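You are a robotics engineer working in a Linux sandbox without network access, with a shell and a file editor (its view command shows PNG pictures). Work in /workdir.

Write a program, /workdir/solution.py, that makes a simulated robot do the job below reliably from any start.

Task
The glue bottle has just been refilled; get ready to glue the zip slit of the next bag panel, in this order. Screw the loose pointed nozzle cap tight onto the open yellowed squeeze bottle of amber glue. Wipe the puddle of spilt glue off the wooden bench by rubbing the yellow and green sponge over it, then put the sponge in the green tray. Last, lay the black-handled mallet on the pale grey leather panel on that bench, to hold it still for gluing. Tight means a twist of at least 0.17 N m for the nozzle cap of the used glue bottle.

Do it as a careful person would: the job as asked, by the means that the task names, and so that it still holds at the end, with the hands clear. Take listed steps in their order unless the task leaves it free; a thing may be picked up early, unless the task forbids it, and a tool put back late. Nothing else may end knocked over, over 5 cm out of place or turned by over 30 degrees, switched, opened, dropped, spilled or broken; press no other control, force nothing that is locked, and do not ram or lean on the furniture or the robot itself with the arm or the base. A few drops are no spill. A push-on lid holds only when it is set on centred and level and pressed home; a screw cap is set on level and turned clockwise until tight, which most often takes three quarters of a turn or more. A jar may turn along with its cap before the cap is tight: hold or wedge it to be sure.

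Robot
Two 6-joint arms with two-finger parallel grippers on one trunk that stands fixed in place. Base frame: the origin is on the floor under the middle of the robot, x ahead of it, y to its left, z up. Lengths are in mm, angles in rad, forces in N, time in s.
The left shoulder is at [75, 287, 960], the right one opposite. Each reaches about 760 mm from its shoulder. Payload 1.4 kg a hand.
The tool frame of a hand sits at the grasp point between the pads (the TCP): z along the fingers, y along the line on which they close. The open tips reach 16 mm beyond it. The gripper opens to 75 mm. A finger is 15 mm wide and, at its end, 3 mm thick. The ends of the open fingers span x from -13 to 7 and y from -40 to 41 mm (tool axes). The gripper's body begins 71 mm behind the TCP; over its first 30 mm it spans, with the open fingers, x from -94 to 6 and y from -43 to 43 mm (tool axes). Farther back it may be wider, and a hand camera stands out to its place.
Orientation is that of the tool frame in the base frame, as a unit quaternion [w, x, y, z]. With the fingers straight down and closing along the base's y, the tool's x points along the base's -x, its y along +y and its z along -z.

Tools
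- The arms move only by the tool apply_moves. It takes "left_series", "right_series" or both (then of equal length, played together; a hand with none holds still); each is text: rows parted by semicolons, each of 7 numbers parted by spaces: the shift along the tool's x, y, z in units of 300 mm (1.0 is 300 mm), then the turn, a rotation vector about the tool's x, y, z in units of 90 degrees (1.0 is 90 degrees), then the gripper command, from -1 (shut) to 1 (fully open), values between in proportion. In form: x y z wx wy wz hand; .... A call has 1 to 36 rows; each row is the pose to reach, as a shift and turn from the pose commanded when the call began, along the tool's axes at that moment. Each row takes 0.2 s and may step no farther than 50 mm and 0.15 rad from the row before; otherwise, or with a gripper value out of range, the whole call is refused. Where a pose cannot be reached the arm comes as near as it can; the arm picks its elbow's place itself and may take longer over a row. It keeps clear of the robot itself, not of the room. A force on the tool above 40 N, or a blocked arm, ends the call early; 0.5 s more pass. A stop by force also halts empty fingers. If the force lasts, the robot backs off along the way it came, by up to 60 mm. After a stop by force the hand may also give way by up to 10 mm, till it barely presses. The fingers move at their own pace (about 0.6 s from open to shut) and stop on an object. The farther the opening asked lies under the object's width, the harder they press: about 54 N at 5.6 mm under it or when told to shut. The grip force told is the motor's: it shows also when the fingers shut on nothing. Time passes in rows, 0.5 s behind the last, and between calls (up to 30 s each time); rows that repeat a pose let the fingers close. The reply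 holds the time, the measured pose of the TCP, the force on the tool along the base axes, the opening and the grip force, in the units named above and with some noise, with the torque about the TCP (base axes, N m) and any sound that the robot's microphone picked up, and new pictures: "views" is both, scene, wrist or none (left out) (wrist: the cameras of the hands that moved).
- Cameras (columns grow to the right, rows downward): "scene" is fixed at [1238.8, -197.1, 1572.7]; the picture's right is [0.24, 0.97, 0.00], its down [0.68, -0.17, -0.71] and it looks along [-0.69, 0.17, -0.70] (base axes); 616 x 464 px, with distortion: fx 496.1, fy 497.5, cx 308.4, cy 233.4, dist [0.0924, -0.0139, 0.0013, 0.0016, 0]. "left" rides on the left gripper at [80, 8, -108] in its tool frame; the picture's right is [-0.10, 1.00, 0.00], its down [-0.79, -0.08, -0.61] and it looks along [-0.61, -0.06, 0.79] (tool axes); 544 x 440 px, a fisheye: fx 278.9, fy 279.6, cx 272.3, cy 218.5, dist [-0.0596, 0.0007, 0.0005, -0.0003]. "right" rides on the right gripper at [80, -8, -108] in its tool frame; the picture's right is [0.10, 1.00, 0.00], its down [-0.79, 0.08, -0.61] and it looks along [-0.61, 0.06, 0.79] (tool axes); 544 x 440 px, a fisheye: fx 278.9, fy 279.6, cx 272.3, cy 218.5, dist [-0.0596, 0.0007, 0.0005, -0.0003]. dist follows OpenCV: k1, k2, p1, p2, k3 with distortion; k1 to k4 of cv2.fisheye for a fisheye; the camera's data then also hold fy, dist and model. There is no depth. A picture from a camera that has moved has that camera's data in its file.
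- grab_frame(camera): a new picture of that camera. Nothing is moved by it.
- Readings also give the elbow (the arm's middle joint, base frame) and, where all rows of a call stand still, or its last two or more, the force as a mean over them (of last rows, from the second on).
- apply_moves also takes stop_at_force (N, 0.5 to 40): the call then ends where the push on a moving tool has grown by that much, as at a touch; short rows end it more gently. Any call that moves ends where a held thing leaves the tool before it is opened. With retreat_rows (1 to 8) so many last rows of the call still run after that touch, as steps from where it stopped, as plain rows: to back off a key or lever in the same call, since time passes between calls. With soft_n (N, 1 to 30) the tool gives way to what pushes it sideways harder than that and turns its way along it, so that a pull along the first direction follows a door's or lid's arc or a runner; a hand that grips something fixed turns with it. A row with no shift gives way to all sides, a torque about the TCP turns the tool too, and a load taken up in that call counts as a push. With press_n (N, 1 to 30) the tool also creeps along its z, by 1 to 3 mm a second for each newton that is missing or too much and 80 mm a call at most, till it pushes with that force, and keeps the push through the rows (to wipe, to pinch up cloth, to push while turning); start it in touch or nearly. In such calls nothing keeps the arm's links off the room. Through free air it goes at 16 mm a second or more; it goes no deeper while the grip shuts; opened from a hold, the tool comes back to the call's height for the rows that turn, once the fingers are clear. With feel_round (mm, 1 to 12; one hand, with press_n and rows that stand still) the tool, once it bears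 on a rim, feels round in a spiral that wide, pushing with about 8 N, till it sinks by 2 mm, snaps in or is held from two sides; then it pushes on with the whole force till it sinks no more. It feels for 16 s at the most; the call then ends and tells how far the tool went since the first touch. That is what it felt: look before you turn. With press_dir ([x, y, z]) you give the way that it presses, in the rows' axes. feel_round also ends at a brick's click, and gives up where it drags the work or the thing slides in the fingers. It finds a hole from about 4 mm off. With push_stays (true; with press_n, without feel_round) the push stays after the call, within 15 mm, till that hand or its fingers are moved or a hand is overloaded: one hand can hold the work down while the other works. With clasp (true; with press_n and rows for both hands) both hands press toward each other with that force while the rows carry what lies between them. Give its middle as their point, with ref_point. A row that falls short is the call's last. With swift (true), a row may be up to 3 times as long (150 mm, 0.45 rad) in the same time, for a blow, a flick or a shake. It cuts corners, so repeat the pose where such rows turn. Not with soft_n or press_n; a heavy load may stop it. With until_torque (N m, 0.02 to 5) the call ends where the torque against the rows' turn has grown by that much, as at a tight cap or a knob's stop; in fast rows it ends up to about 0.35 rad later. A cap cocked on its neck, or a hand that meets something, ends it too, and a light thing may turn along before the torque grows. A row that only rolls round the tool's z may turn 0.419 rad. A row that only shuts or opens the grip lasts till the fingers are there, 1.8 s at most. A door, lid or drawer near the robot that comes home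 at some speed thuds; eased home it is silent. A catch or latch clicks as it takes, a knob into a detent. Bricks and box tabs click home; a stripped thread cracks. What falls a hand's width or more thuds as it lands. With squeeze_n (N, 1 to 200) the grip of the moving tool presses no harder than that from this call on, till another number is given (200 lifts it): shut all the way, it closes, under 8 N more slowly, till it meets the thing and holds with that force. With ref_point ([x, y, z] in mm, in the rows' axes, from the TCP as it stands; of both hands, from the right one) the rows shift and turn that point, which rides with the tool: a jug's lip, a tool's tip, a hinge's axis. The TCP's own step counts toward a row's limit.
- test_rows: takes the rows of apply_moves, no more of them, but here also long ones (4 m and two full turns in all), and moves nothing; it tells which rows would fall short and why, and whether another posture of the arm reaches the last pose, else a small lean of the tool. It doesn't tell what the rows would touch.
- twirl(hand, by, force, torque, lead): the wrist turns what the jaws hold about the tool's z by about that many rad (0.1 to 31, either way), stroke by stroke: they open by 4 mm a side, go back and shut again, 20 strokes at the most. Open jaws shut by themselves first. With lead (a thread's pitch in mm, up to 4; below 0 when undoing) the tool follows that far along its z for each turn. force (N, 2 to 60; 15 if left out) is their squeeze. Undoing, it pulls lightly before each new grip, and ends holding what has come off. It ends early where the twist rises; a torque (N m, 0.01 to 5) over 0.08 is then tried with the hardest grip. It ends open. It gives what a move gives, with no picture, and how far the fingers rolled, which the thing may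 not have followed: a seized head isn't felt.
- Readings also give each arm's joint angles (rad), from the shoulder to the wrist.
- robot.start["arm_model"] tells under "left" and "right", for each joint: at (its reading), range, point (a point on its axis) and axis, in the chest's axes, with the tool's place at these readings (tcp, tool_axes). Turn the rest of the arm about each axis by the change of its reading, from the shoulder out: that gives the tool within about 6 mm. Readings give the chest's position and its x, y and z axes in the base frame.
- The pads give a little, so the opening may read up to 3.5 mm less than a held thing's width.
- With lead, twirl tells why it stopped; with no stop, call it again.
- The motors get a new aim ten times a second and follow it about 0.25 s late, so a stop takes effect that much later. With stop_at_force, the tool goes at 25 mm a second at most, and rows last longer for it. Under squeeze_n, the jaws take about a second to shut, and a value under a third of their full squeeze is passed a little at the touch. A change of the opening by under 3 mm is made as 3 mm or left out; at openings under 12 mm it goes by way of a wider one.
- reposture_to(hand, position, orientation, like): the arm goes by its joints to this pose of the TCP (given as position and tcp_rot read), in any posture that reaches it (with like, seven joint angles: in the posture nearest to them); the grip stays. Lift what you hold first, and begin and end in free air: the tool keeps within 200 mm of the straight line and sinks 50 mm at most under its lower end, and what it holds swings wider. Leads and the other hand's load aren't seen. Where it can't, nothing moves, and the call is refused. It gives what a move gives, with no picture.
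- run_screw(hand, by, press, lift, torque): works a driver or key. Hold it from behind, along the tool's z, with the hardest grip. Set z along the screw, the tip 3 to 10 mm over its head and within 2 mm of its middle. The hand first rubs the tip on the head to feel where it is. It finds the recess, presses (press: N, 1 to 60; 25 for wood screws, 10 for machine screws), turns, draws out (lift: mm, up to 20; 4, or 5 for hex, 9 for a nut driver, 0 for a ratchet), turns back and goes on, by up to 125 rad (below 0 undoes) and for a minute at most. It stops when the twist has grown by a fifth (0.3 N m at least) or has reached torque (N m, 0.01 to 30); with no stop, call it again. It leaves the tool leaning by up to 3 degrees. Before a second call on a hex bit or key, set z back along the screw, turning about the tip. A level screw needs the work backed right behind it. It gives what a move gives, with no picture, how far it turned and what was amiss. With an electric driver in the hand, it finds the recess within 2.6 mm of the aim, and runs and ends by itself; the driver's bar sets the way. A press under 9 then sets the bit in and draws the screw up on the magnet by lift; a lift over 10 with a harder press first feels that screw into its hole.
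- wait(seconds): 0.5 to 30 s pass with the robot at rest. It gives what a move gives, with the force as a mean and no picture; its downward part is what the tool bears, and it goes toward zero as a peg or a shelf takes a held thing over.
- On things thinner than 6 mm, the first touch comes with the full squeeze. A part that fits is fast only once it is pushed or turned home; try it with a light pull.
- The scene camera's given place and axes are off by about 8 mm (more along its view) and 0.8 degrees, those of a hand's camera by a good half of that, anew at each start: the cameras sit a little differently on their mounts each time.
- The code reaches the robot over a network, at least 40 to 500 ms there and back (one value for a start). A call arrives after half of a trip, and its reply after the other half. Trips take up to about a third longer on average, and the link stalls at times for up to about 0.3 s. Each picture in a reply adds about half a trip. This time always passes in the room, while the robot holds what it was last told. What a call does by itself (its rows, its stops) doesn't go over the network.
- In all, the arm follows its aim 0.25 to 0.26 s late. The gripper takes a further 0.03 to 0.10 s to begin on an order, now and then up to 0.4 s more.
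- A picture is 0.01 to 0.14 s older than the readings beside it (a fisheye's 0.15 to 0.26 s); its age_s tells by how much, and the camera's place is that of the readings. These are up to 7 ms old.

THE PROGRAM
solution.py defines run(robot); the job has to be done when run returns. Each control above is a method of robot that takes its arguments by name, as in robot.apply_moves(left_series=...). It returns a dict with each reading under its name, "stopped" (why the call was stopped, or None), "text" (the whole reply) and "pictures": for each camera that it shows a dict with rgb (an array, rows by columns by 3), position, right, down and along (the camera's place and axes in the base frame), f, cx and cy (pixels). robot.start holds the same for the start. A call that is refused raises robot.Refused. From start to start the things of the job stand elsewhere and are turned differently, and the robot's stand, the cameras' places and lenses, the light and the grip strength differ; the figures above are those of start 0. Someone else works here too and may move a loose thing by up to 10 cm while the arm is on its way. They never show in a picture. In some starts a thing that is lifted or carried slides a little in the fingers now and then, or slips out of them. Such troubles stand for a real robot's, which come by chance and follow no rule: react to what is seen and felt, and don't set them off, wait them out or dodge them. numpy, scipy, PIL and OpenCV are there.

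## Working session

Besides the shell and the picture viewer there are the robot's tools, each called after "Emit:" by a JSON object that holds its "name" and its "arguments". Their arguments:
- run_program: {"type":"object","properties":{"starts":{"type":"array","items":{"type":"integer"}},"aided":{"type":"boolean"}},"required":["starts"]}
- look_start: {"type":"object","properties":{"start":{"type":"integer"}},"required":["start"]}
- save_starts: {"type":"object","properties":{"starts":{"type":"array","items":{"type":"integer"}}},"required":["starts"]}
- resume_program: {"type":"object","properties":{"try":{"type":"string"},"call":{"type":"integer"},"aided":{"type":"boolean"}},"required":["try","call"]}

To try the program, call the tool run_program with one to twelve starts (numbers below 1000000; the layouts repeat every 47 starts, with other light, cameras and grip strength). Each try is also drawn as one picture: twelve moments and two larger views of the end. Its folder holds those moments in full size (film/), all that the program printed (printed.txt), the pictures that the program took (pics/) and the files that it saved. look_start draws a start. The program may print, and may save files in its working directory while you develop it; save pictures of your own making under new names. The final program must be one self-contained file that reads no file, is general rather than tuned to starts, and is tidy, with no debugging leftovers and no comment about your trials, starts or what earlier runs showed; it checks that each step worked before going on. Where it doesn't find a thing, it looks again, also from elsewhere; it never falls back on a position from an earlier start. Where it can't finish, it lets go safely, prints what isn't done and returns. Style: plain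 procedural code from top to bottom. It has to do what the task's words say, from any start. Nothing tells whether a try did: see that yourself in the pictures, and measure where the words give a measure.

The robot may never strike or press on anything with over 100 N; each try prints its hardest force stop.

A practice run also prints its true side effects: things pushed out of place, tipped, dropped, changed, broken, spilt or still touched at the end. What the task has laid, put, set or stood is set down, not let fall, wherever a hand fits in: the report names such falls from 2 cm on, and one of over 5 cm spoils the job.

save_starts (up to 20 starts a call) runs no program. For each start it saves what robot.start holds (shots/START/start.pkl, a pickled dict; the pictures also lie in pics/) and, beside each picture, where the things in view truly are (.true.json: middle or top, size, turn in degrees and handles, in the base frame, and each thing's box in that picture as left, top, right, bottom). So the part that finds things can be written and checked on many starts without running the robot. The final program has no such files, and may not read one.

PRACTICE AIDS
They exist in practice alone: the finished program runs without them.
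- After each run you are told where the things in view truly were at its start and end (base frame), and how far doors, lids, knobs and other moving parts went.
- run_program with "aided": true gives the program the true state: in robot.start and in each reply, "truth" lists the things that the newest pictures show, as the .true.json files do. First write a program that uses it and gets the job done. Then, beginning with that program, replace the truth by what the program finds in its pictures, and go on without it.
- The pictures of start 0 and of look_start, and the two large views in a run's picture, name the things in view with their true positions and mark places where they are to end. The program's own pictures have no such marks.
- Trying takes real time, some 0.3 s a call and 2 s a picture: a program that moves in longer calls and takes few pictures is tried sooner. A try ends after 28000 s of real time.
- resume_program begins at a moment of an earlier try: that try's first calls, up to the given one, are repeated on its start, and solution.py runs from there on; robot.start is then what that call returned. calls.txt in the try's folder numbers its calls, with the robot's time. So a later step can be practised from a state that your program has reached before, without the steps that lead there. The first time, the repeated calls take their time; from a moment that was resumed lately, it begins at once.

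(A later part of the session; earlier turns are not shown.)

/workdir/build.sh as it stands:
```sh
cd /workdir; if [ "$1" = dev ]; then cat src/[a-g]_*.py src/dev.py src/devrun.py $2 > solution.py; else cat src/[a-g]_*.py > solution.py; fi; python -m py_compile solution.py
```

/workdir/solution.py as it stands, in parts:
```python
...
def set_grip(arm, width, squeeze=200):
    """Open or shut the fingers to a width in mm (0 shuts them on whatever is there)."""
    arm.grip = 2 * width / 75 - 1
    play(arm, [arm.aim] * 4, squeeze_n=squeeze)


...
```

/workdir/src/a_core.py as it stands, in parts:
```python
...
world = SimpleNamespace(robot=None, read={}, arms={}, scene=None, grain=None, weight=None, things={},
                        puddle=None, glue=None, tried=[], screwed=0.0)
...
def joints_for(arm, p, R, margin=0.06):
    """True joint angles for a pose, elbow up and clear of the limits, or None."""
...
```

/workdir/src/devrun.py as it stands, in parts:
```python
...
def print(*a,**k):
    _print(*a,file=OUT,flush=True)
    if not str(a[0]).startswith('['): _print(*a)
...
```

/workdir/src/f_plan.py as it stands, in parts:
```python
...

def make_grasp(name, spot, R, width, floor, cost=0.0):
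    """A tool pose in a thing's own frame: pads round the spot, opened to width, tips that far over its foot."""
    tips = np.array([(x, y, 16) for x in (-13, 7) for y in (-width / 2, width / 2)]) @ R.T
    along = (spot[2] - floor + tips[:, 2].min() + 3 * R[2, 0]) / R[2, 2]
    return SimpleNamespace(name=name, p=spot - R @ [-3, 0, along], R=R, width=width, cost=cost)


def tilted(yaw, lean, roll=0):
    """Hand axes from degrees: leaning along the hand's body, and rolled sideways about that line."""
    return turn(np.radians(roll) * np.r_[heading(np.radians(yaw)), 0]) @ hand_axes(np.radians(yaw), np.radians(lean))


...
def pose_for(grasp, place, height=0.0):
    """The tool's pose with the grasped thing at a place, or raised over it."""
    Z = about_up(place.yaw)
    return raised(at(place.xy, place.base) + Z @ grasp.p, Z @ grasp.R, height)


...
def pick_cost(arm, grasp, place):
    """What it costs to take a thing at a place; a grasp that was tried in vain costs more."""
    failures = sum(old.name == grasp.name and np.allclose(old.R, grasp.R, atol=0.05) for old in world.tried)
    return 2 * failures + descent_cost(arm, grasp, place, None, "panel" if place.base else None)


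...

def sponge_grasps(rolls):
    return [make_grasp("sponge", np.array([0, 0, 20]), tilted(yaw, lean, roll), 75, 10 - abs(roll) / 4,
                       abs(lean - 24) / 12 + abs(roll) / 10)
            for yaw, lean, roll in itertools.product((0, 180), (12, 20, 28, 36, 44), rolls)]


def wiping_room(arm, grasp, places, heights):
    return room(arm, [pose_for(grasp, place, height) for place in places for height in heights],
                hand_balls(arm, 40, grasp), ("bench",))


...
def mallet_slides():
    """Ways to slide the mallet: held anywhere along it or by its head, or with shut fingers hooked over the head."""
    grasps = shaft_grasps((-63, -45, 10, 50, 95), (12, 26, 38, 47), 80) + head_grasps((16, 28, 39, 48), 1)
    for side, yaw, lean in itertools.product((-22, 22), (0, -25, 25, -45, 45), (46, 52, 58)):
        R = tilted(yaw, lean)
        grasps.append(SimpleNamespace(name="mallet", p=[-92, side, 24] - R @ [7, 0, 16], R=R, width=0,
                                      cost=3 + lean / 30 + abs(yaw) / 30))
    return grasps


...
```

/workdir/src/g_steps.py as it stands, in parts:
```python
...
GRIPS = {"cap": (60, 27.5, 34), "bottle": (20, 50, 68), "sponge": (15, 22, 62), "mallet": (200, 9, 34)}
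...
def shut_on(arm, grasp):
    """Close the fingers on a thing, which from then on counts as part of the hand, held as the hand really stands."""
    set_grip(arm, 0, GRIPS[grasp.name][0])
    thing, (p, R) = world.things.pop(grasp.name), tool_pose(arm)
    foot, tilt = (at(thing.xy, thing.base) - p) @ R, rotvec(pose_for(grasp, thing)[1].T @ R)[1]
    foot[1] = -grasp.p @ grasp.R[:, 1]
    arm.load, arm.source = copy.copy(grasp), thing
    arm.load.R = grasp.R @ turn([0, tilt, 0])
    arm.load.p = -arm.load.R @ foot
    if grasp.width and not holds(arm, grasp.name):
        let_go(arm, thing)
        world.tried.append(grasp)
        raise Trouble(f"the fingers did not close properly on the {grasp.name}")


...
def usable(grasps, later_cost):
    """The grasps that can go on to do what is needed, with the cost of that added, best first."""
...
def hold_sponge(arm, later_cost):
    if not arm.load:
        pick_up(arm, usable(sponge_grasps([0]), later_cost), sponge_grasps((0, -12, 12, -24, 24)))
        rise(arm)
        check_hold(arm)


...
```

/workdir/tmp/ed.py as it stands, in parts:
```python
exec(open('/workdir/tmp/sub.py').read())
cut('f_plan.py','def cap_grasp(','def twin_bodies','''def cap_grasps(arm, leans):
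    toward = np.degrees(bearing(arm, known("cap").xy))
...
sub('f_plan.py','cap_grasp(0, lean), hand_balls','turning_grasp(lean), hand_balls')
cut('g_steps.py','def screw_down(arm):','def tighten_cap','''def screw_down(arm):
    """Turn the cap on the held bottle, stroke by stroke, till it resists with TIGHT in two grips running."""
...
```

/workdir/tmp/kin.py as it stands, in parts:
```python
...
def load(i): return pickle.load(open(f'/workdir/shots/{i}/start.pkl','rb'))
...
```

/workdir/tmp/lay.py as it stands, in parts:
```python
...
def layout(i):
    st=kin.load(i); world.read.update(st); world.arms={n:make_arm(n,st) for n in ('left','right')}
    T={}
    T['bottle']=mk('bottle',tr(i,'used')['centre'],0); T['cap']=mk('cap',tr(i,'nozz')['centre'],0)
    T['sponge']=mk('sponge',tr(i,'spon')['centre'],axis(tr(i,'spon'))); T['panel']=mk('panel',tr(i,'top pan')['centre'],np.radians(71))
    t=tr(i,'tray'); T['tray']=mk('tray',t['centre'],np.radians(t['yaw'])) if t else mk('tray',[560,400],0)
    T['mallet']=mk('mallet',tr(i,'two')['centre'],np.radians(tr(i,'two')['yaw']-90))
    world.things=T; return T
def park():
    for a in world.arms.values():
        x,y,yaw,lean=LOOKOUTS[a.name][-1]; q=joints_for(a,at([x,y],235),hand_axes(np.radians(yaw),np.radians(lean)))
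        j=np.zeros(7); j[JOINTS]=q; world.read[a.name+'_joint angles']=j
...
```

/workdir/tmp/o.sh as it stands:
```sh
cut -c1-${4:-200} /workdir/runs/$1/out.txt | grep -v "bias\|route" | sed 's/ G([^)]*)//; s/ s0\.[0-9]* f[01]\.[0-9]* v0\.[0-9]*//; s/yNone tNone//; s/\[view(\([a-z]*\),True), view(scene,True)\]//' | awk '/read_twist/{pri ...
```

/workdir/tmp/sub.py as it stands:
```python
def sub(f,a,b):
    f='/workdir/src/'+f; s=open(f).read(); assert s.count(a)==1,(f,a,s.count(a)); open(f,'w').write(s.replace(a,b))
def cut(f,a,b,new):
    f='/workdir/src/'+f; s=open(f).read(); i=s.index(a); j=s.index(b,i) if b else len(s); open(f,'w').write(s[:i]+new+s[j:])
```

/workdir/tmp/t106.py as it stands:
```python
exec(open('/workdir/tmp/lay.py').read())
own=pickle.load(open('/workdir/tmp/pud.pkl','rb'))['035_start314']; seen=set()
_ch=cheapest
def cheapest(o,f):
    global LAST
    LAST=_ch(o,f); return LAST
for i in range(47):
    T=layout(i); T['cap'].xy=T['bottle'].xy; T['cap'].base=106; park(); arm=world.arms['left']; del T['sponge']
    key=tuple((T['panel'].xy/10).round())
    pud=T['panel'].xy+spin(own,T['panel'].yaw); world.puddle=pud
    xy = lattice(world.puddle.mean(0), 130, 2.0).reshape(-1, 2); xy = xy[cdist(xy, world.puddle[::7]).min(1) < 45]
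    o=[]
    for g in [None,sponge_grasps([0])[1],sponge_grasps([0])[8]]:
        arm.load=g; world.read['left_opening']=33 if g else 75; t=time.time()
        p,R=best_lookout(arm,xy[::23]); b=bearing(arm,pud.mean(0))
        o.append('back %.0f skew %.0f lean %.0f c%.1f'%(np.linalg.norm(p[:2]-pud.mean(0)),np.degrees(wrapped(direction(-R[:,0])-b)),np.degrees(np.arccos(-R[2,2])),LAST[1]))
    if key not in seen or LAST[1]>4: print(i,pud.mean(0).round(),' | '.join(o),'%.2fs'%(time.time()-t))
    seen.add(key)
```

View /workdir/tmp/m.png

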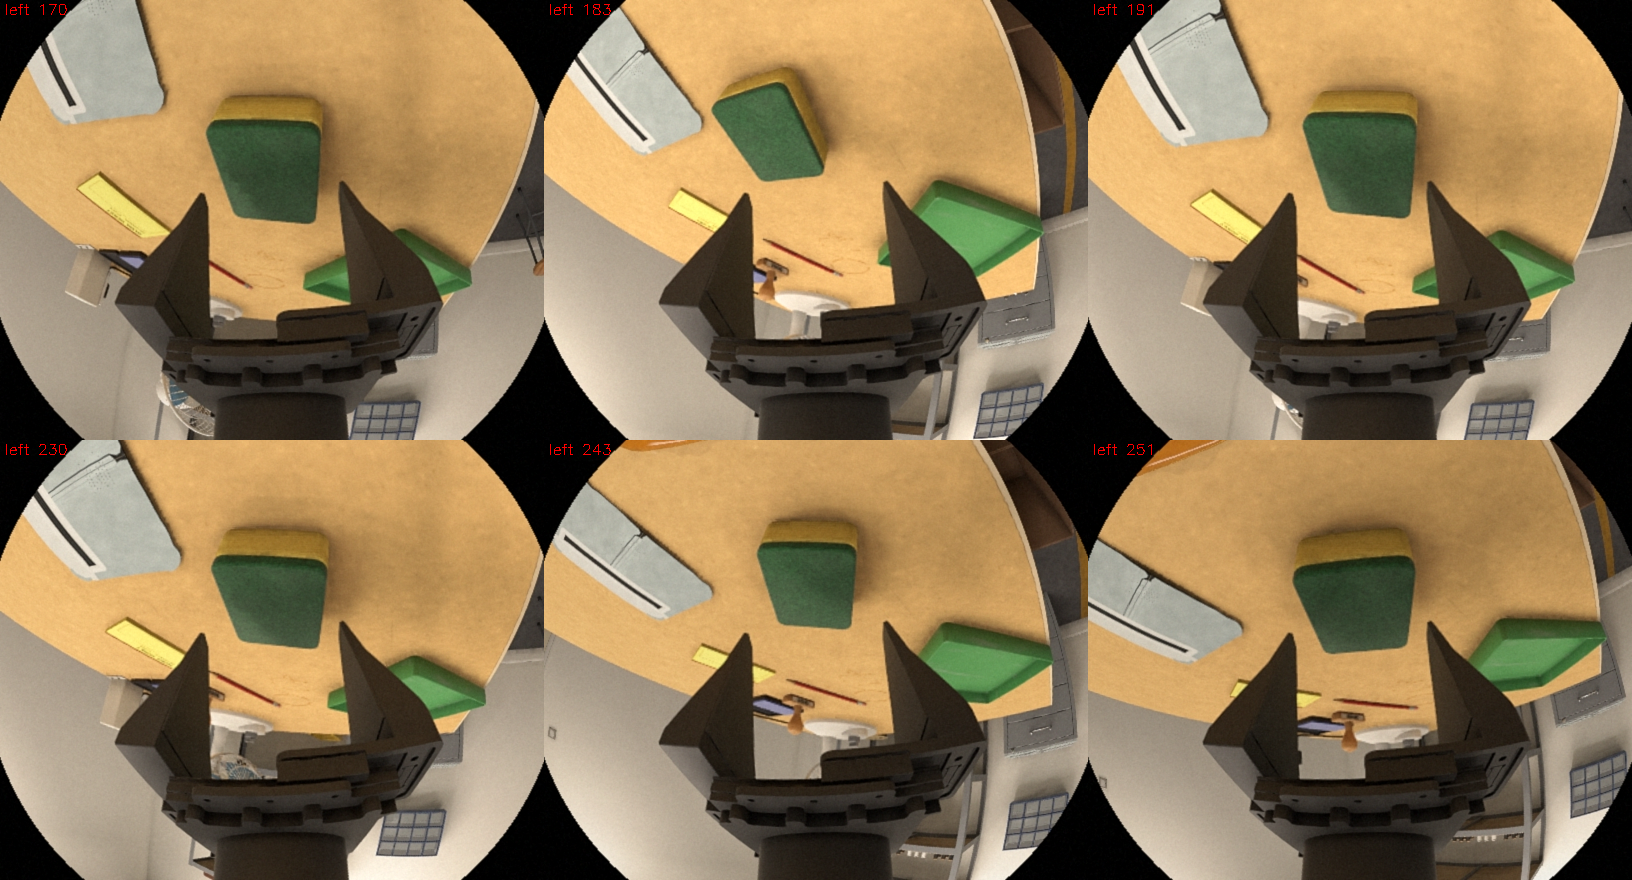

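```bash
cd /workdir; cat > tmp/t107.py <<'EOF'
exec(open('/workdir/tmp/lay.py').read())
for i in range(47):
    T=layout(i); T['cap'].xy=T['bottle'].xy; T['cap'].base=106; park(); arm=world.arms['left']
    L=sponge_grasps([0]); L=[g for g in L if -g.R[2,2]<0.96]
    g,c=cheapest(L,lambda g:pick_cost(arm,g,T['sponge']))
    if g is None or c>1.5:
        print(i,T['sponge'].xy,'%.0f'%np.degrees(T['sponge'].yaw),'cost %.1f'%c,g and 'lean %.0f elbow %.2f'%(np.degrees(np.arccos(-g.R[2,2])),joints_for(arm,*pose_for(g,T['sponge']))[2]))
    if i==4:
        for roll in (0,-6,6,-12,12,-18,18,-24,24):
            for g in sponge_grasps([roll]):
                q=joints_for(arm,*pose_for(g,T['sponge']))
                if q is not None: print('   roll',roll,g.R[:,2].round(2),q.round(2),'%.1f'%(g.cost+pick_cost(arm,g,T['sponge'])))
EOF
python tmp/t107.py; python - <<'EOF'
import pickle,numpy as np
L=pickle.load(open('/workdir/runs/048_start521/log.pkl','rb'))
for i in (175,176,177,196,197,198,236,237,257,258): print(i+1,L['calls'][i][2]['left_joint angles'])
print(L['arms']['left'].bias)
EOF
```

```text
4 [604. 145.] -106 cost inf None
   roll -12 [-0.21  0.2  -0.96] [0.27 1.16 0.79 0.99 1.78 1.56] 2.2
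   roll -12 [-0.34  0.2  -0.92] [0.32 1.17 0.76 1.01 1.93 1.61] 1.5
   roll -12 [-0.47  0.18 -0.86] [0.37 1.21 0.69 1.07 2.08 1.67] 2.0
   roll -12 [-0.59  0.17 -0.79] [0.42 1.3  0.55 1.18 2.22 1.74] inf
   roll 12 [ 0.21  0.2  -0.96] [ 0.28  1.16  0.78  0.99  1.36 -1.57] 2.2
   roll 12 [ 0.34  0.2  -0.92] [ 0.23  1.17  0.75  1.02  1.21 -1.62] 1.5
   roll 12 [ 0.47  0.18 -0.86] [ 0.18  1.22  0.68  1.09  1.06 -1.68] 2.2
   roll 12 [ 0.59  0.17 -0.79] [ 0.14  1.32  0.51  1.21  0.92 -1.75] inf
   roll -18 [-0.21  0.3  -0.93] [0.27 1.01 1.09 0.72 1.78 1.56] 2.8
   roll -18 [-0.34  0.29 -0.89] [0.32 1.02 1.08 0.75 1.93 1.61] 2.1
   roll -18 [-0.47  0.27 -0.84] [0.38 1.05 1.03 0.8  2.09 1.67] 2.1
   roll -18 [-0.59  0.25 -0.77] [0.42 1.11 0.94 0.88 2.24 1.74] 2.8
   roll -18 [-0.69  0.22 -0.68] [0.47 1.21 0.79 1.02 2.38 1.83] 3.5
   roll 18 [ 0.21  0.3  -0.93] [ 0.28  1.01  1.09  0.72  1.36 -1.57] 2.8
   roll 18 [ 0.34  0.29 -0.89] [ 0.23  1.02  1.07  0.75  1.21 -1.62] 2.1
   roll 18 [ 0.47  0.27 -0.84] [ 0.18  1.06  1.02  0.81  1.05 -1.68] 2.1
   roll 18 [ 0.59  0.25 -0.77] [ 0.13  1.12  0.92  0.9   0.9  -1.76] 2.8
   roll 18 [ 0.69  0.22 -0.68] [ 0.08  1.22  0.75  1.05  0.76 -1.85] 4.2
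   roll -24 [-0.21  0.4  -0.89] [0.27 0.91 1.32 0.49 1.78 1.56] 3.4
   roll -24 [-0.34  0.38 -0.86] [0.33 0.92 1.31 0.52 1.94 1.61] 2.7
   roll -24 [-0.47  0.36 -0.81] [0.38 0.94 1.26 0.57 2.1  1.67] 2.7
   roll -24 [-0.59  0.33 -0.74] [0.43 1.   1.19 0.65 2.25 1.75] 3.4
   roll -24 [-0.69  0.29 -0.66] [0.48 1.08 1.06 0.78 2.4  1.84] 4.1
   roll 24 [ 0.21  0.4  -0.89] [ 0.28  0.91  1.32  0.49  1.36 -1.57] 3.4
   roll 24 [ 0.34  0.38 -0.86] [ 0.23  0.92  1.3   0.52  1.2  -1.63] 2.7
   roll 24 [ 0.47  0.36 -0.81] [ 0.17  0.95  1.25  0.58  1.04 -1.69] 2.7
   roll 24 [ 0.59  0.33 -0.74] [ 0.12  1.    1.17  0.67  0.89 -1.76] 3.4
   roll 24 [ 0.69  0.29 -0.66] [ 0.07  1.09  1.04  0.8   0.74 -1.86] 4.7
176 [0.319, 1.117, 0.0, 0.864, 0.925, 1.908, 1.62]
177 [0.319, 1.114, 0.0, 0.864, 0.923, 1.908, 1.62]
178 [0.321, 1.101, 0.0, 0.859, 0.92, 1.915, 1.625]
197 [0.351, 1.091, 0.0, 0.923, 0.864, 1.897, 1.552]
198 [0.353, 1.1, 0.0, 0.876, 0.895, 1.894, 1.546]
199 [0.351, 1.098, 0.0, 0.871, 0.906, 1.895, 1.541]
237 [0.398, 1.136, 0.0, 0.838, 0.909, 2.04, 1.576]
238 [0.398, 1.127, 0.0, 0.845, 0.908, 2.042, 1.578]
258 [0.415, 1.025, 0.0, 1.058, 0.82, 2.004, 1.171]
259 [0.412, 1.023, 0.0, 1.049, 0.829, 2.002, 1.169]
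[-0.02396739  0.02083278 -0.01963372  0.05869913  0.02118484  0.00099652]
```

```bash
cd /workdir; cat > tmp/e1.py <<'EOF'
exec(open('/workdir/tmp/sub.py').read())
sub('f_plan.py','''def make_grasp(name, spot, R, width, floor, cost=0.0):
    """A tool pose in a thing's own frame: pads round the spot, opened to width, tips that far over its foot."""''',
'''def make_grasp(name, spot, R, width, floor, cost=0.0, shut=0):
    """A tool pose in a thing's own frame: pads round the spot, tips floor mm over its foot, from width to shut."""''')
sub('f_plan.py','R=R, width=width, cost=cost)','R=R, width=width, shut=shut, cost=cost)')
sub('f_plan.py','''R=R, width=0,
''','''R=R, width=0, shut=0,
''')
cut('f_plan.py','def sponge_grasps(rolls):','def wiping_room','''def sponge_lifts():
    return [make_grasp("sponge", np.array([0, 0, 20]), tilted(yaw, lean), 75, 10, abs(lean - 24) / 12)
            for yaw, lean in itertools.product((0, 180), (12, 20, 28, 36, 44))]


def sponge_slides():
    """Grasps that may roll sideways for more reach. They close loosely, or the higher finger would ride up."""
    return [make_grasp("sponge", np.array([0, 0, 20]), tilted(yaw, lean, roll), 75, 3,
                       abs(lean - 24) / 12 + abs(roll) / 10, shut=50)
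            for yaw, lean, roll in itertools.product((0, 180), (12, 20, 28, 36), (0, -12, 12, -18, 18))]


''')
sub('g_steps.py','usable(sponge_grasps([0]), later_cost), sponge_grasps((0, -12, 12, -24, 24)))','usable(sponge_lifts(), later_cost), sponge_slides())')
sub('g_steps.py','''    set_grip(arm, 0, GRIPS[grasp.name][0])
''','''    set_grip(arm, grasp.shut, GRIPS[grasp.name][0])
''')
EOF
python tmp/e1.py; sed -i 's/sponge_grasps(\[0\])/sponge_lifts()/g' tmp/t102.py tmp/t106.py; sh build.sh; python tmp/lint.py; awk 'length>120' solution.py; sh build.sh dev
```

```text
attrs never read set()
```

Emit:
{"name": "run_program", "arguments": {"starts": [568,615,483,490,491,492]}}

```text
start 568: the program ran to its end; ended at 605 s after 291 calls; force stops 0; side effects: sponge on the floor; sponge was laid on the spill, not wiped over it; picture: runs/049_start568/film.png
truly, at the start (base frame, mm): used glue bottle middle [439.0, -208.0, 819.0], turned -43.0 degrees; sponge middle [604.0, 145.0, 776.0]; tray for finished tags top [524.0, 386.0, 763.0], turned 41.0 degrees; two-faced mallet middle [685.0, -332.0, 772.0], turned 138.0 degrees; top panel of the left pile middle [700.0, -36.0, 763.0], its own corners [[661.0, 78.0, 764.0], [599.0, -103.0, 762.0], [724.0, -146.0, 763.0], [786.0, 36.0, 762.0]], 100% lying open; nozzle cap of the used glue bottle middle [490.0, -360.0, 793.0], turned -90.0 degrees
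truly, at the end (base frame, mm): used glue bottle middle [440.0, -208.0, 819.0], turned -44.0 degrees; sponge middle [-371.0, 814.0, 33.0]; tray for finished tags top [524.0, 386.0, 763.0], turned 41.0 degrees; two-faced mallet middle [685.0, -332.0, 772.0], turned 138.0 degrees; top panel of the left pile middle [700.0, -36.0, 763.0], its own corners [[661.0, 78.0, 764.0], [599.0, -103.0, 762.0], [724.0, -146.0, 763.0], [786.0, 36.0, 762.0]], 100% lying open; tray for finished tags middle [524.0, 386.0, 772.0], turned 41.0 degrees; nozzle cap of the used glue bottle middle [440.0, -208.0, 898.0], turned -150.0 degrees; glue brush middle [535.0, -776.0, 765.0], turned -87.0 degrees; pencil middle [780.0, 360.0, 764.0], turned -80.0 degrees
the left arm stopped: stopped in row 2 (left hand): the held thing left the tool; the commanded pose is now the measured one; trying again
the sponge is not where it was; trying again
the sponge is not where it was; trying again
the sponge is not where it was; trying again
the sponge is not where it was; giving up
Stopped because the sponge is not where it was. Not done: wiping up the glue, putting the sponge in the tray, laying the mallet on the panel.

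start 615: the program ran to its end; ended at 635 s after 294 calls; force stops 0; side effects: sponge was laid on the spill, not wiped over it; picture: runs/049_start615/film.png
truly, at the start (base frame, mm): used glue bottle middle [439.0, -208.0, 819.0], turned -43.0 degrees; sponge middle [604.0, 145.0, 776.0]; tray for finished tags top [524.0, 386.0, 763.0], turned 41.0 degrees; two-faced mallet middle [685.0, -332.0, 772.0], turned 138.0 degrees; top panel of the left pile middle [700.0, -36.0, 763.0], its own corners [[661.0, 78.0, 764.0], [599.0, -103.0, 762.0], [724.0, -146.0, 763.0], [786.0, 36.0, 762.0]], 100% lying open; nozzle cap of the used glue bottle middle [490.0, -360.0, 793.0], turned -90.0 degrees
truly, at the end (base frame, mm): used glue bottle middle [437.0, -209.0, 819.0], turned -44.0 degrees; tray for finished tags top [524.0, 386.0, 763.0], turned 41.0 degrees; two-faced mallet middle [685.0, -332.0, 772.0], turned 138.0 degrees; top panel of the left pile middle [700.0, -36.0, 763.0], its own corners [[661.0, 78.0, 764.0], [599.0, -103.0, 762.0], [724.0, -146.0, 763.0], [786.0, 36.0, 762.0]], 100% lying open; tray for finished tags middle [524.0, 386.0, 772.0], turned 41.0 degrees; nozzle cap of the used glue bottle middle [437.0, -209.0, 898.0], turned -143.0 degrees; glue brush middle [535.0, -776.0, 765.0], turned -87.0 degrees; pencil middle [780.0, 360.0, 764.0], turned -80.0 degrees
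the left arm stopped: stopped in row 2 (left hand): the held thing left the tool; the commanded pose is now the measured one; trying again
the sponge is not where it was; trying again
the sponge is not where it was; trying again
the sponge is not where it was; trying again
the sponge is not where it was; giving up
Stopped because the sponge is not where it was. Not done: wiping up the glue, putting the sponge in the tray, laying the mallet on the panel.

start 483: the program ran to its end; ended at 507 s after 275 calls; force stops 0; side effects: none; picture: runs/049_start483/film.png
truly, at the start (base frame, mm): used glue bottle middle [389.0, -231.0, 819.0], turned 10.0 degrees; sponge middle [479.0, 224.0, 776.0]; tray for finished tags top [516.0, 416.0, 763.0], turned -92.0 degrees; two-faced mallet middle [647.0, -332.0, 772.0], turned -34.0 degrees; top panel of the left pile middle [650.0, 14.0, 763.0], its own corners [[611.0, 128.0, 764.0], [549.0, -53.0, 762.0], [674.0, -96.0, 763.0], [736.0, 86.0, 762.0]], 100% lying open; nozzle cap of the used glue bottle middle [440.0, -310.0, 793.0], turned -90.0 degrees
truly, at the end (base frame, mm): used glue bottle middle [390.0, -232.0, 819.0], turned 8.0 degrees; sponge middle [515.0, 415.0, 780.0]; tray for finished tags top [516.0, 416.0, 763.0], turned -92.0 degrees; two-faced mallet middle [588.0, -9.0, 773.0], turned -35.0 degrees; top panel of the left pile middle [650.0, 14.0, 761.0], its own corners [[612.0, 129.0, 762.0], [548.0, -51.0, 761.0], [673.0, -95.0, 761.0], [737.0, 86.0, 761.0]], 100% lying open; nozzle cap of the used glue bottle middle [390.0, -232.0, 898.0], turned -155.0 degrees; tray for finished tags middle [516.0, 416.0, 772.0], turned -92.0 degrees; glue brush middle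 [485.0, -726.0, 765.0], turned -87.0 degrees; lid of the glue pot middle [510.0, -800.0, 818.0], turned -90.0 degrees; pencil middle [730.0, 410.0, 764.0], turned -80.0 degrees; glue pot middle [510.0, -800.0, 791.0], turned -90.0 degrees
truly, parts that move: drying fan speed dial turns from 0 (shut) to 120 (open) degrees: 0 at the start, 0 to 0 on the way, 0 at the end
Done: cap tight, spill wiped, sponge in the tray, mallet on the panel.

start 490: the program ran to its end; ended at 543 s after 325 calls; force stops 0; side effects: none; picture: runs/049_start490/film.png
truly, at the start (base frame, mm): used glue bottle middle [508.0, -322.0, 819.0], turned -116.0 degrees; sponge middle [425.0, 82.0, 776.0]; tray for finished tags top [460.0, 318.0, 763.0], turned -118.0 degrees; two-faced mallet middle [736.0, -406.0, 772.0], turned 95.0 degrees; top panel of the left pile middle [650.0, -36.0, 763.0], its own corners [[611.0, 78.0, 764.0], [549.0, -103.0, 762.0], [674.0, -146.0, 763.0], [736.0, 36.0, 762.0]], 100% lying open; nozzle cap of the used glue bottle middle [440.0, -360.0, 793.0], turned -90.0 degrees; tray for finished tags middle [460.0, 318.0, 772.0], turned -118.0 degrees; glue brush middle [485.0, -776.0, 765.0], turned -87.0 degrees
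truly, at the end (base frame, mm): used glue bottle middle [504.0, -322.0, 819.0], turned -117.0 degrees; sponge middle [459.0, 319.0, 780.0]; tray for finished tags top [460.0, 318.0, 763.0], turned -118.0 degrees; two-faced mallet middle [644.0, -3.0, 773.0], turned 161.0 degrees; top panel of the left pile middle [649.0, -37.0, 761.0], its own corners [[610.0, 78.0, 761.0], [548.0, -103.0, 761.0], [673.0, -146.0, 761.0], [735.0, 35.0, 761.0]], 100% lying open; nozzle cap of the used glue bottle middle [504.0, -322.0, 898.0], turned -165.0 degrees; tray for finished tags middle [460.0, 318.0, 772.0], turned -118.0 degrees; glue brush middle [485.0, -776.0, 765.0], turned -87.0 degrees; pencil middle [730.0, 360.0, 764.0], turned -80.0 degrees
Done: cap tight, spill wiped, sponge in the tray, mallet on the panel.

start 491: the program ran to its end; ended at 607 s after 308 calls; force stops 0; side effects: none; picture: runs/049_start491/film.png
truly, at the start (base frame, mm): used glue bottle middle [447.0, -188.0, 819.0], turned 108.0 degrees; sponge middle [443.0, 177.0, 776.0]; tray for finished tags top [430.0, 407.0, 763.0], turned 90.0 degrees; two-faced mallet middle [751.0, -195.0, 772.0], turned 85.0 degrees; top panel of the left pile middle [650.0, 64.0, 763.0], its own corners [[611.0, 178.0, 764.0], [549.0, -3.0, 762.0], [674.0, -46.0, 763.0], [736.0, 136.0, 762.0]], 100% lying open; nozzle cap of the used glue bottle middle [440.0, -260.0, 793.0], turned -90.0 degrees; glue brush middle [485.0, -676.0, 765.0], turned -87.0 degrees; lid of the glue pot middle [510.0, -750.0, 818.0], turned -90.0 degrees; glue pot middle [510.0, -750.0, 791.0], turned -90.0 degrees; tray for finished tags middle [430.0, 407.0, 772.0], turned 90.0 degrees
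truly, at the end (base frame, mm): used glue bottle middle [446.0, -191.0, 819.0], turned 106.0 degrees; sponge middle [429.0, 406.0, 780.0]; tray for finished tags top [430.0, 407.0, 763.0], turned 90.0 degrees; two-faced mallet middle [641.0, 84.0, 773.0], turned 152.0 degrees; top panel of the left pile middle [652.0, 65.0, 761.0], its own corners [[612.0, 179.0, 762.0], [550.0, -2.0, 761.0], [675.0, -45.0, 761.0], [738.0, 137.0, 761.0]], 100% lying open; tray for finished tags middle [430.0, 407.0, 772.0], turned 90.0 degrees; nozzle cap of the used glue bottle middle [446.0, -191.0, 898.0], turned -162.0 degrees; glue brush middle [485.0, -676.0, 765.0], turned -87.0 degrees; lid of the glue pot middle [510.0, -750.0, 818.0], turned -90.0 degrees; glue pot middle [510.0, -750.0, 791.0], turned -90.0 degrees; nozzle cap of the new glue bottle middle [650.0, -750.0, 898.0], turned -70.0 degrees; crepe rubber block middle [690.0, -670.0, 769.0], turned -70.0 degrees; pencil middle [730.0, 460.0, 764.0], turned -80.0 degrees; new glue bottle middle [650.0, -750.0, 819.0], turned -70.0 degrees; blunt bone folder middle [770.0, -529.0, 763.0], turned -78.0 degrees; steel star stamp middle [480.0, -819.0, 767.0], turned -90.0 degrees
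Done: cap tight, spill wiped, sponge in the tray, mallet on the panel.

start 492: the program ran to its end; ended at 574 s after 338 calls; force stops 0; side effects: none; picture: runs/049_start492/film.png
truly, at the start (base frame, mm): used glue bottle middle [506.0, -132.0, 819.0], turned 3.0 degrees; sponge middle [404.0, 117.0, 776.0]; tray for finished tags top [459.0, 365.0, 763.0], turned 69.0 degrees; two-faced mallet middle [660.0, -305.0, 772.0], turned -53.0 degrees; top panel of the left pile middle [650.0, 14.0, 763.0], its own corners [[611.0, 128.0, 764.0], [549.0, -53.0, 762.0], [674.0, -96.0, 763.0], [736.0, 86.0, 762.0]], 100% lying open; nozzle cap of the used glue bottle middle [440.0, -310.0, 793.0], turned -90.0 degrees; glue brush middle [485.0, -726.0, 765.0], turned -87.0 degrees; tray for finished tags middle [459.0, 365.0, 772.0], turned 69.0 degrees; lid of the glue pot middle [510.0, -800.0, 818.0], turned -90.0 degrees
truly, at the end (base frame, mm): used glue bottle middle [507.0, -130.0, 819.0], turned 1.0 degrees; sponge middle [459.0, 363.0, 780.0]; tray for finished tags top [459.0, 365.0, 763.0], turned 69.0 degrees; two-faced mallet middle [618.0, -20.0, 773.0], turned -18.0 degrees; top panel of the left pile middle [651.0, 15.0, 761.0], its own corners [[611.0, 129.0, 762.0], [549.0, -52.0, 761.0], [675.0, -95.0, 761.0], [737.0, 87.0, 761.0]], 100% lying open; tray for finished tags middle [459.0, 365.0, 772.0], turned 69.0 degrees; nozzle cap of the used glue bottle middle [507.0, -130.0, 898.0], turned 173.0 degrees; glue brush middle [485.0, -726.0, 765.0], turned -87.0 degrees; lid of the glue pot middle [510.0, -800.0, 818.0], turned -90.0 degrees; pencil middle [730.0, 410.0, 764.0], turned -80.0 degrees; glue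 pot middle [510.0, -800.0, 791.0], turned -90.0 degrees; nozzle cap of the new glue bottle middle [650.0, -800.0, 898.0], turned -70.0 degrees
Done: cap tight, spill wiped, sponge in the tray, mallet on the panel.
```

```bash
cd /workdir; ls runs | tail -12; sh tmp/o.sh 049_start568 | tail -60
```

```text
048_start477
048_start478
048_start479
048_start480
048_start482
048_start521
049_start483
049_start490
049_start491
049_start492
049_start568
049_start615
[200] best_wipe  -> [[P([499.2 -64.3] -38 b0), P([466.7 -32.9] -38 b0), P([524.6 -39.6] -38 b0), P([510.   -9.4] -38 b0)], 0.95]  
[200] best_wipe  -> [[P([499.2 -64.3] -38 b0), P([466.7 -32.9] -38 b0), P([528.5 -42.7] -38 b0), P([510.   -9.4] -38 b0)], 0.95]  
[200] best_wipe  -> [[P([499.2 -64.3] -38 b0), P([466.7 -32.9] -38 b0), P([528.5 -42.7] -38 b0), P([510.   -9.4] -38 b0)], 0.95]  
[200] best_wipe  -> [[P([499.2 -64.3] -38 b0), P([466.7 -32.9] -38 b0), P([528.5 -42.7] -38 b0), P([510.   -9.4] -38 b0)], 0.95]  
[200] usable  -> [G(sponge p[-7.  0. 27.] z[ 0.47  0.   -0.88] c2.1),, G(sponge p[-6.  0. 27.] z[ 0.34  0.   -0.94] c2.1), G(sponge p[10. -0. 26.] z[
[200] best_slide  -> [G(sponge p[-6.  2. 28.] z[ 0.34 -0.2  -0.92] c1.5), [P([598.4 158.7] 75 b0), P([558.4 158.7] 55 b0)]]  
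the sponge is not where it was; trying again
[223] cap_on_bottle  -> True None 
[223] take_stock  -> None bottleP([ 443.8 -197.4] 0 b0) true 
 trayP([510.1 396. ] 42 b0) true 
 panelP([691.2 -17. ] 72 b0) true 
 malletP([ 690.8 -314.7] 51 b0) true 
 spongeP([598.4 158.7] 75 b0) true 
 capP([ 443.8 -197.4] 0 b106) true 
arr2022 4.9s
[227] glue_left  -> arr2063  
[227] best_wipe  -> [[P([457.8 -42.6] -18 b0), P([485.7  -4.3] -18 b0), P([502.8  16.5] -18 b0)], 0.53]  1.8s
[227] best_wipe  -> [[P([500.1 -65.5] -38 b0), P([467.5 -34. ] -38 b0), P([524.5 -33.8] -38 b0), P([507.8 -14.6] -38 b0)], 0.95]  
[227] best_wipe  -> [[P([500.1 -65.5] -38 b0), P([467.5 -34. ] -38 b0), P([533.3 -46.9] -38 b0), P([507.8 -14.6] -38 b0)], 0.95]  
[227] best_wipe  -> [[P([500.1 -65.5] -38 b0), P([467.5 -34. ] -38 b0), P([533.3 -46.9] -38 b0), P([507.8 -14.6] -38 b0)], 0.95]  
[227] best_wipe  -> [[P([500.1 -65.5] -38 b0), P([467.5 -34. ] -38 b0), P([533.3 -46.9] -38 b0), P([507.8 -14.6] -38 b0)], 0.95]  
[227] usable  -> [G(sponge p[-7.  0. 27.] z[ 0.47  0.   -0.88] c2.2),, G(sponge p[-6.  0. 27.] z[ 0.34  0.   -0.94] c2.3), G(sponge p[10. -0. 26.] z[
[227] best_slide  -> [G(sponge p[-6.  2. 28.] z[ 0.34 -0.2  -0.92] c1.5), [P([598.4 158.7] 75 b0), P([558.4 158.7] 55 b0)]]  
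the sponge is not where it was; trying again
[250] cap_on_bottle  -> True None 
[250] take_stock  -> None bottleP([ 443.7 -197.6] 0 b0) true 
 trayP([510.3 396.1] 42 b0) true 
 panelP([691.3 -17.1] 72 b0) true 
 malletP([ 690.9 -314.8] 51 b0) true 
 spongeP([598.4 158.7] 75 b0) true 
 capP([ 443.7 -197.6] 0 b106) true 
arr2063 5.0s
[254] glue_left  -> arr2073  
[254] best_wipe  -> [[P([458. -43.] -18 b0), P([485.9  -4.7] -18 b0), P([495.3   8.1] -18 b0)], 0.53]  1.9s
[254] best_wipe  -> [[P([490.1 -74.2] -18 b0), P([497.9 -66.2] -18 b0), P([470.6 -36.5] -18 b0), P([514.3   2. ] -18 b0)], 0.97]  
[254] best_wipe  -> [[P([502.9 -63.1] -58 b0), P([471.5 -41.6] -58 b0), P([529.8 -40.2] -58 b0), P([502.6 -16. ] -58 b0)], 0.96]  
[254] best_wipe  -> [[P([502.9 -63.1] -58 b0), P([471.5 -41.6] -58 b0), P([529.8 -40.2] -58 b0), P([502.6 -16. ] -58 b0)], 0.96]  
[254] best_wipe  -> [[P([502.9 -63.1] -58 b0), P([471.5 -41.6] -58 b0), P([529.8 -40.2] -58 b0), P([502.6 -16. ] -58 b0)], 0.96]  
[254] usable  -> [G(sponge p[-6.  0. 27.] z[ 0.34  0.   -0.94] c1.5),, G(sponge p[-7.  0. 27.] z[ 0.47  0.   -0.88] c2.0), G(sponge p[10. -0. 26.] z[
[254] best_slide  -> [G(sponge p[-6.  2. 28.] z[ 0.34 -0.2  -0.92] c1.5), [P([598.4 158.7] 75 b0), P([558.4 158.7] 55 b0)]]  
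the sponge is not where it was; trying again
[277] cap_on_bottle  -> True None 
[277] take_stock  -> None bottleP([ 443.6 -197.8] 0 b0) true 
 trayP([510.2 396.1] 42 b0) true 
 panelP([691.2 -17. ] 72 b0) true 
 malletP([ 690.9 -315.1] 51 b0) true 
 spongeP([598.4 158.7] 75 b0) true 
 capP([ 443.6 -197.8] 0 b106) true 
arr2073 4.9s
[281] glue_left  -> arr2071  
[281] best_wipe  -> [[P([464.6 -36.9] -38 b0), P([492.   -1.3] -38 b0)], 0.53]  1.7s
[281] best_wipe  -> [[P([500.2 -64.4] -38 b0), P([460.6 -33.9] -38 b0), P([522.5 -43.7] -38 b0), P([507.9 -13.5] -38 b0)], 0.95]  
[281] best_wipe  -> [[P([502.8 -61.7] -58 b0), P([474.1 -44.4] -58 b0), P([537.7 -51.4] -58 b0), P([506.7 -11.8] -58 b0)], 0.97]  
[281] best_wipe  -> [[P([502.8 -61.7] -58 b0), P([474.1 -44.4] -58 b0), P([537.7 -51.4] -58 b0), P([506.7 -11.8] -58 b0)], 0.97]  
[281] best_wipe  -> [[P([502.8 -61.7] -58 b0), P([474.1 -44.4] -58 b0), P([537.7 -51.4] -58 b0), P([506.7 -11.8] -58 b0)], 0.97]  
[281] usable  -> [G(sponge p[-7.  0. 27.] z[ 0.47  0.   -0.88] c1.7),, G(sponge p[-9.  0. 27.] z[ 0.59  0.   -0.81] c2.3), G(sponge p[10. -0. 26.] z[
[281] best_slide  -> [G(sponge p[-6.  2. 28.] z[ 0.34 -0.2  -0.92] c1.5), [P([598.4 158.7] 75 b0), P([558.4 158.7] 55 b0)]]  
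the sponge is not where it was; giving up
Stopped because the sponge is not where it was. Not done: wiping up the glue, putting the sponge in the tray, laying the mallet on the panel.
[291] cpu 71 pictures 78 time 604.7
```

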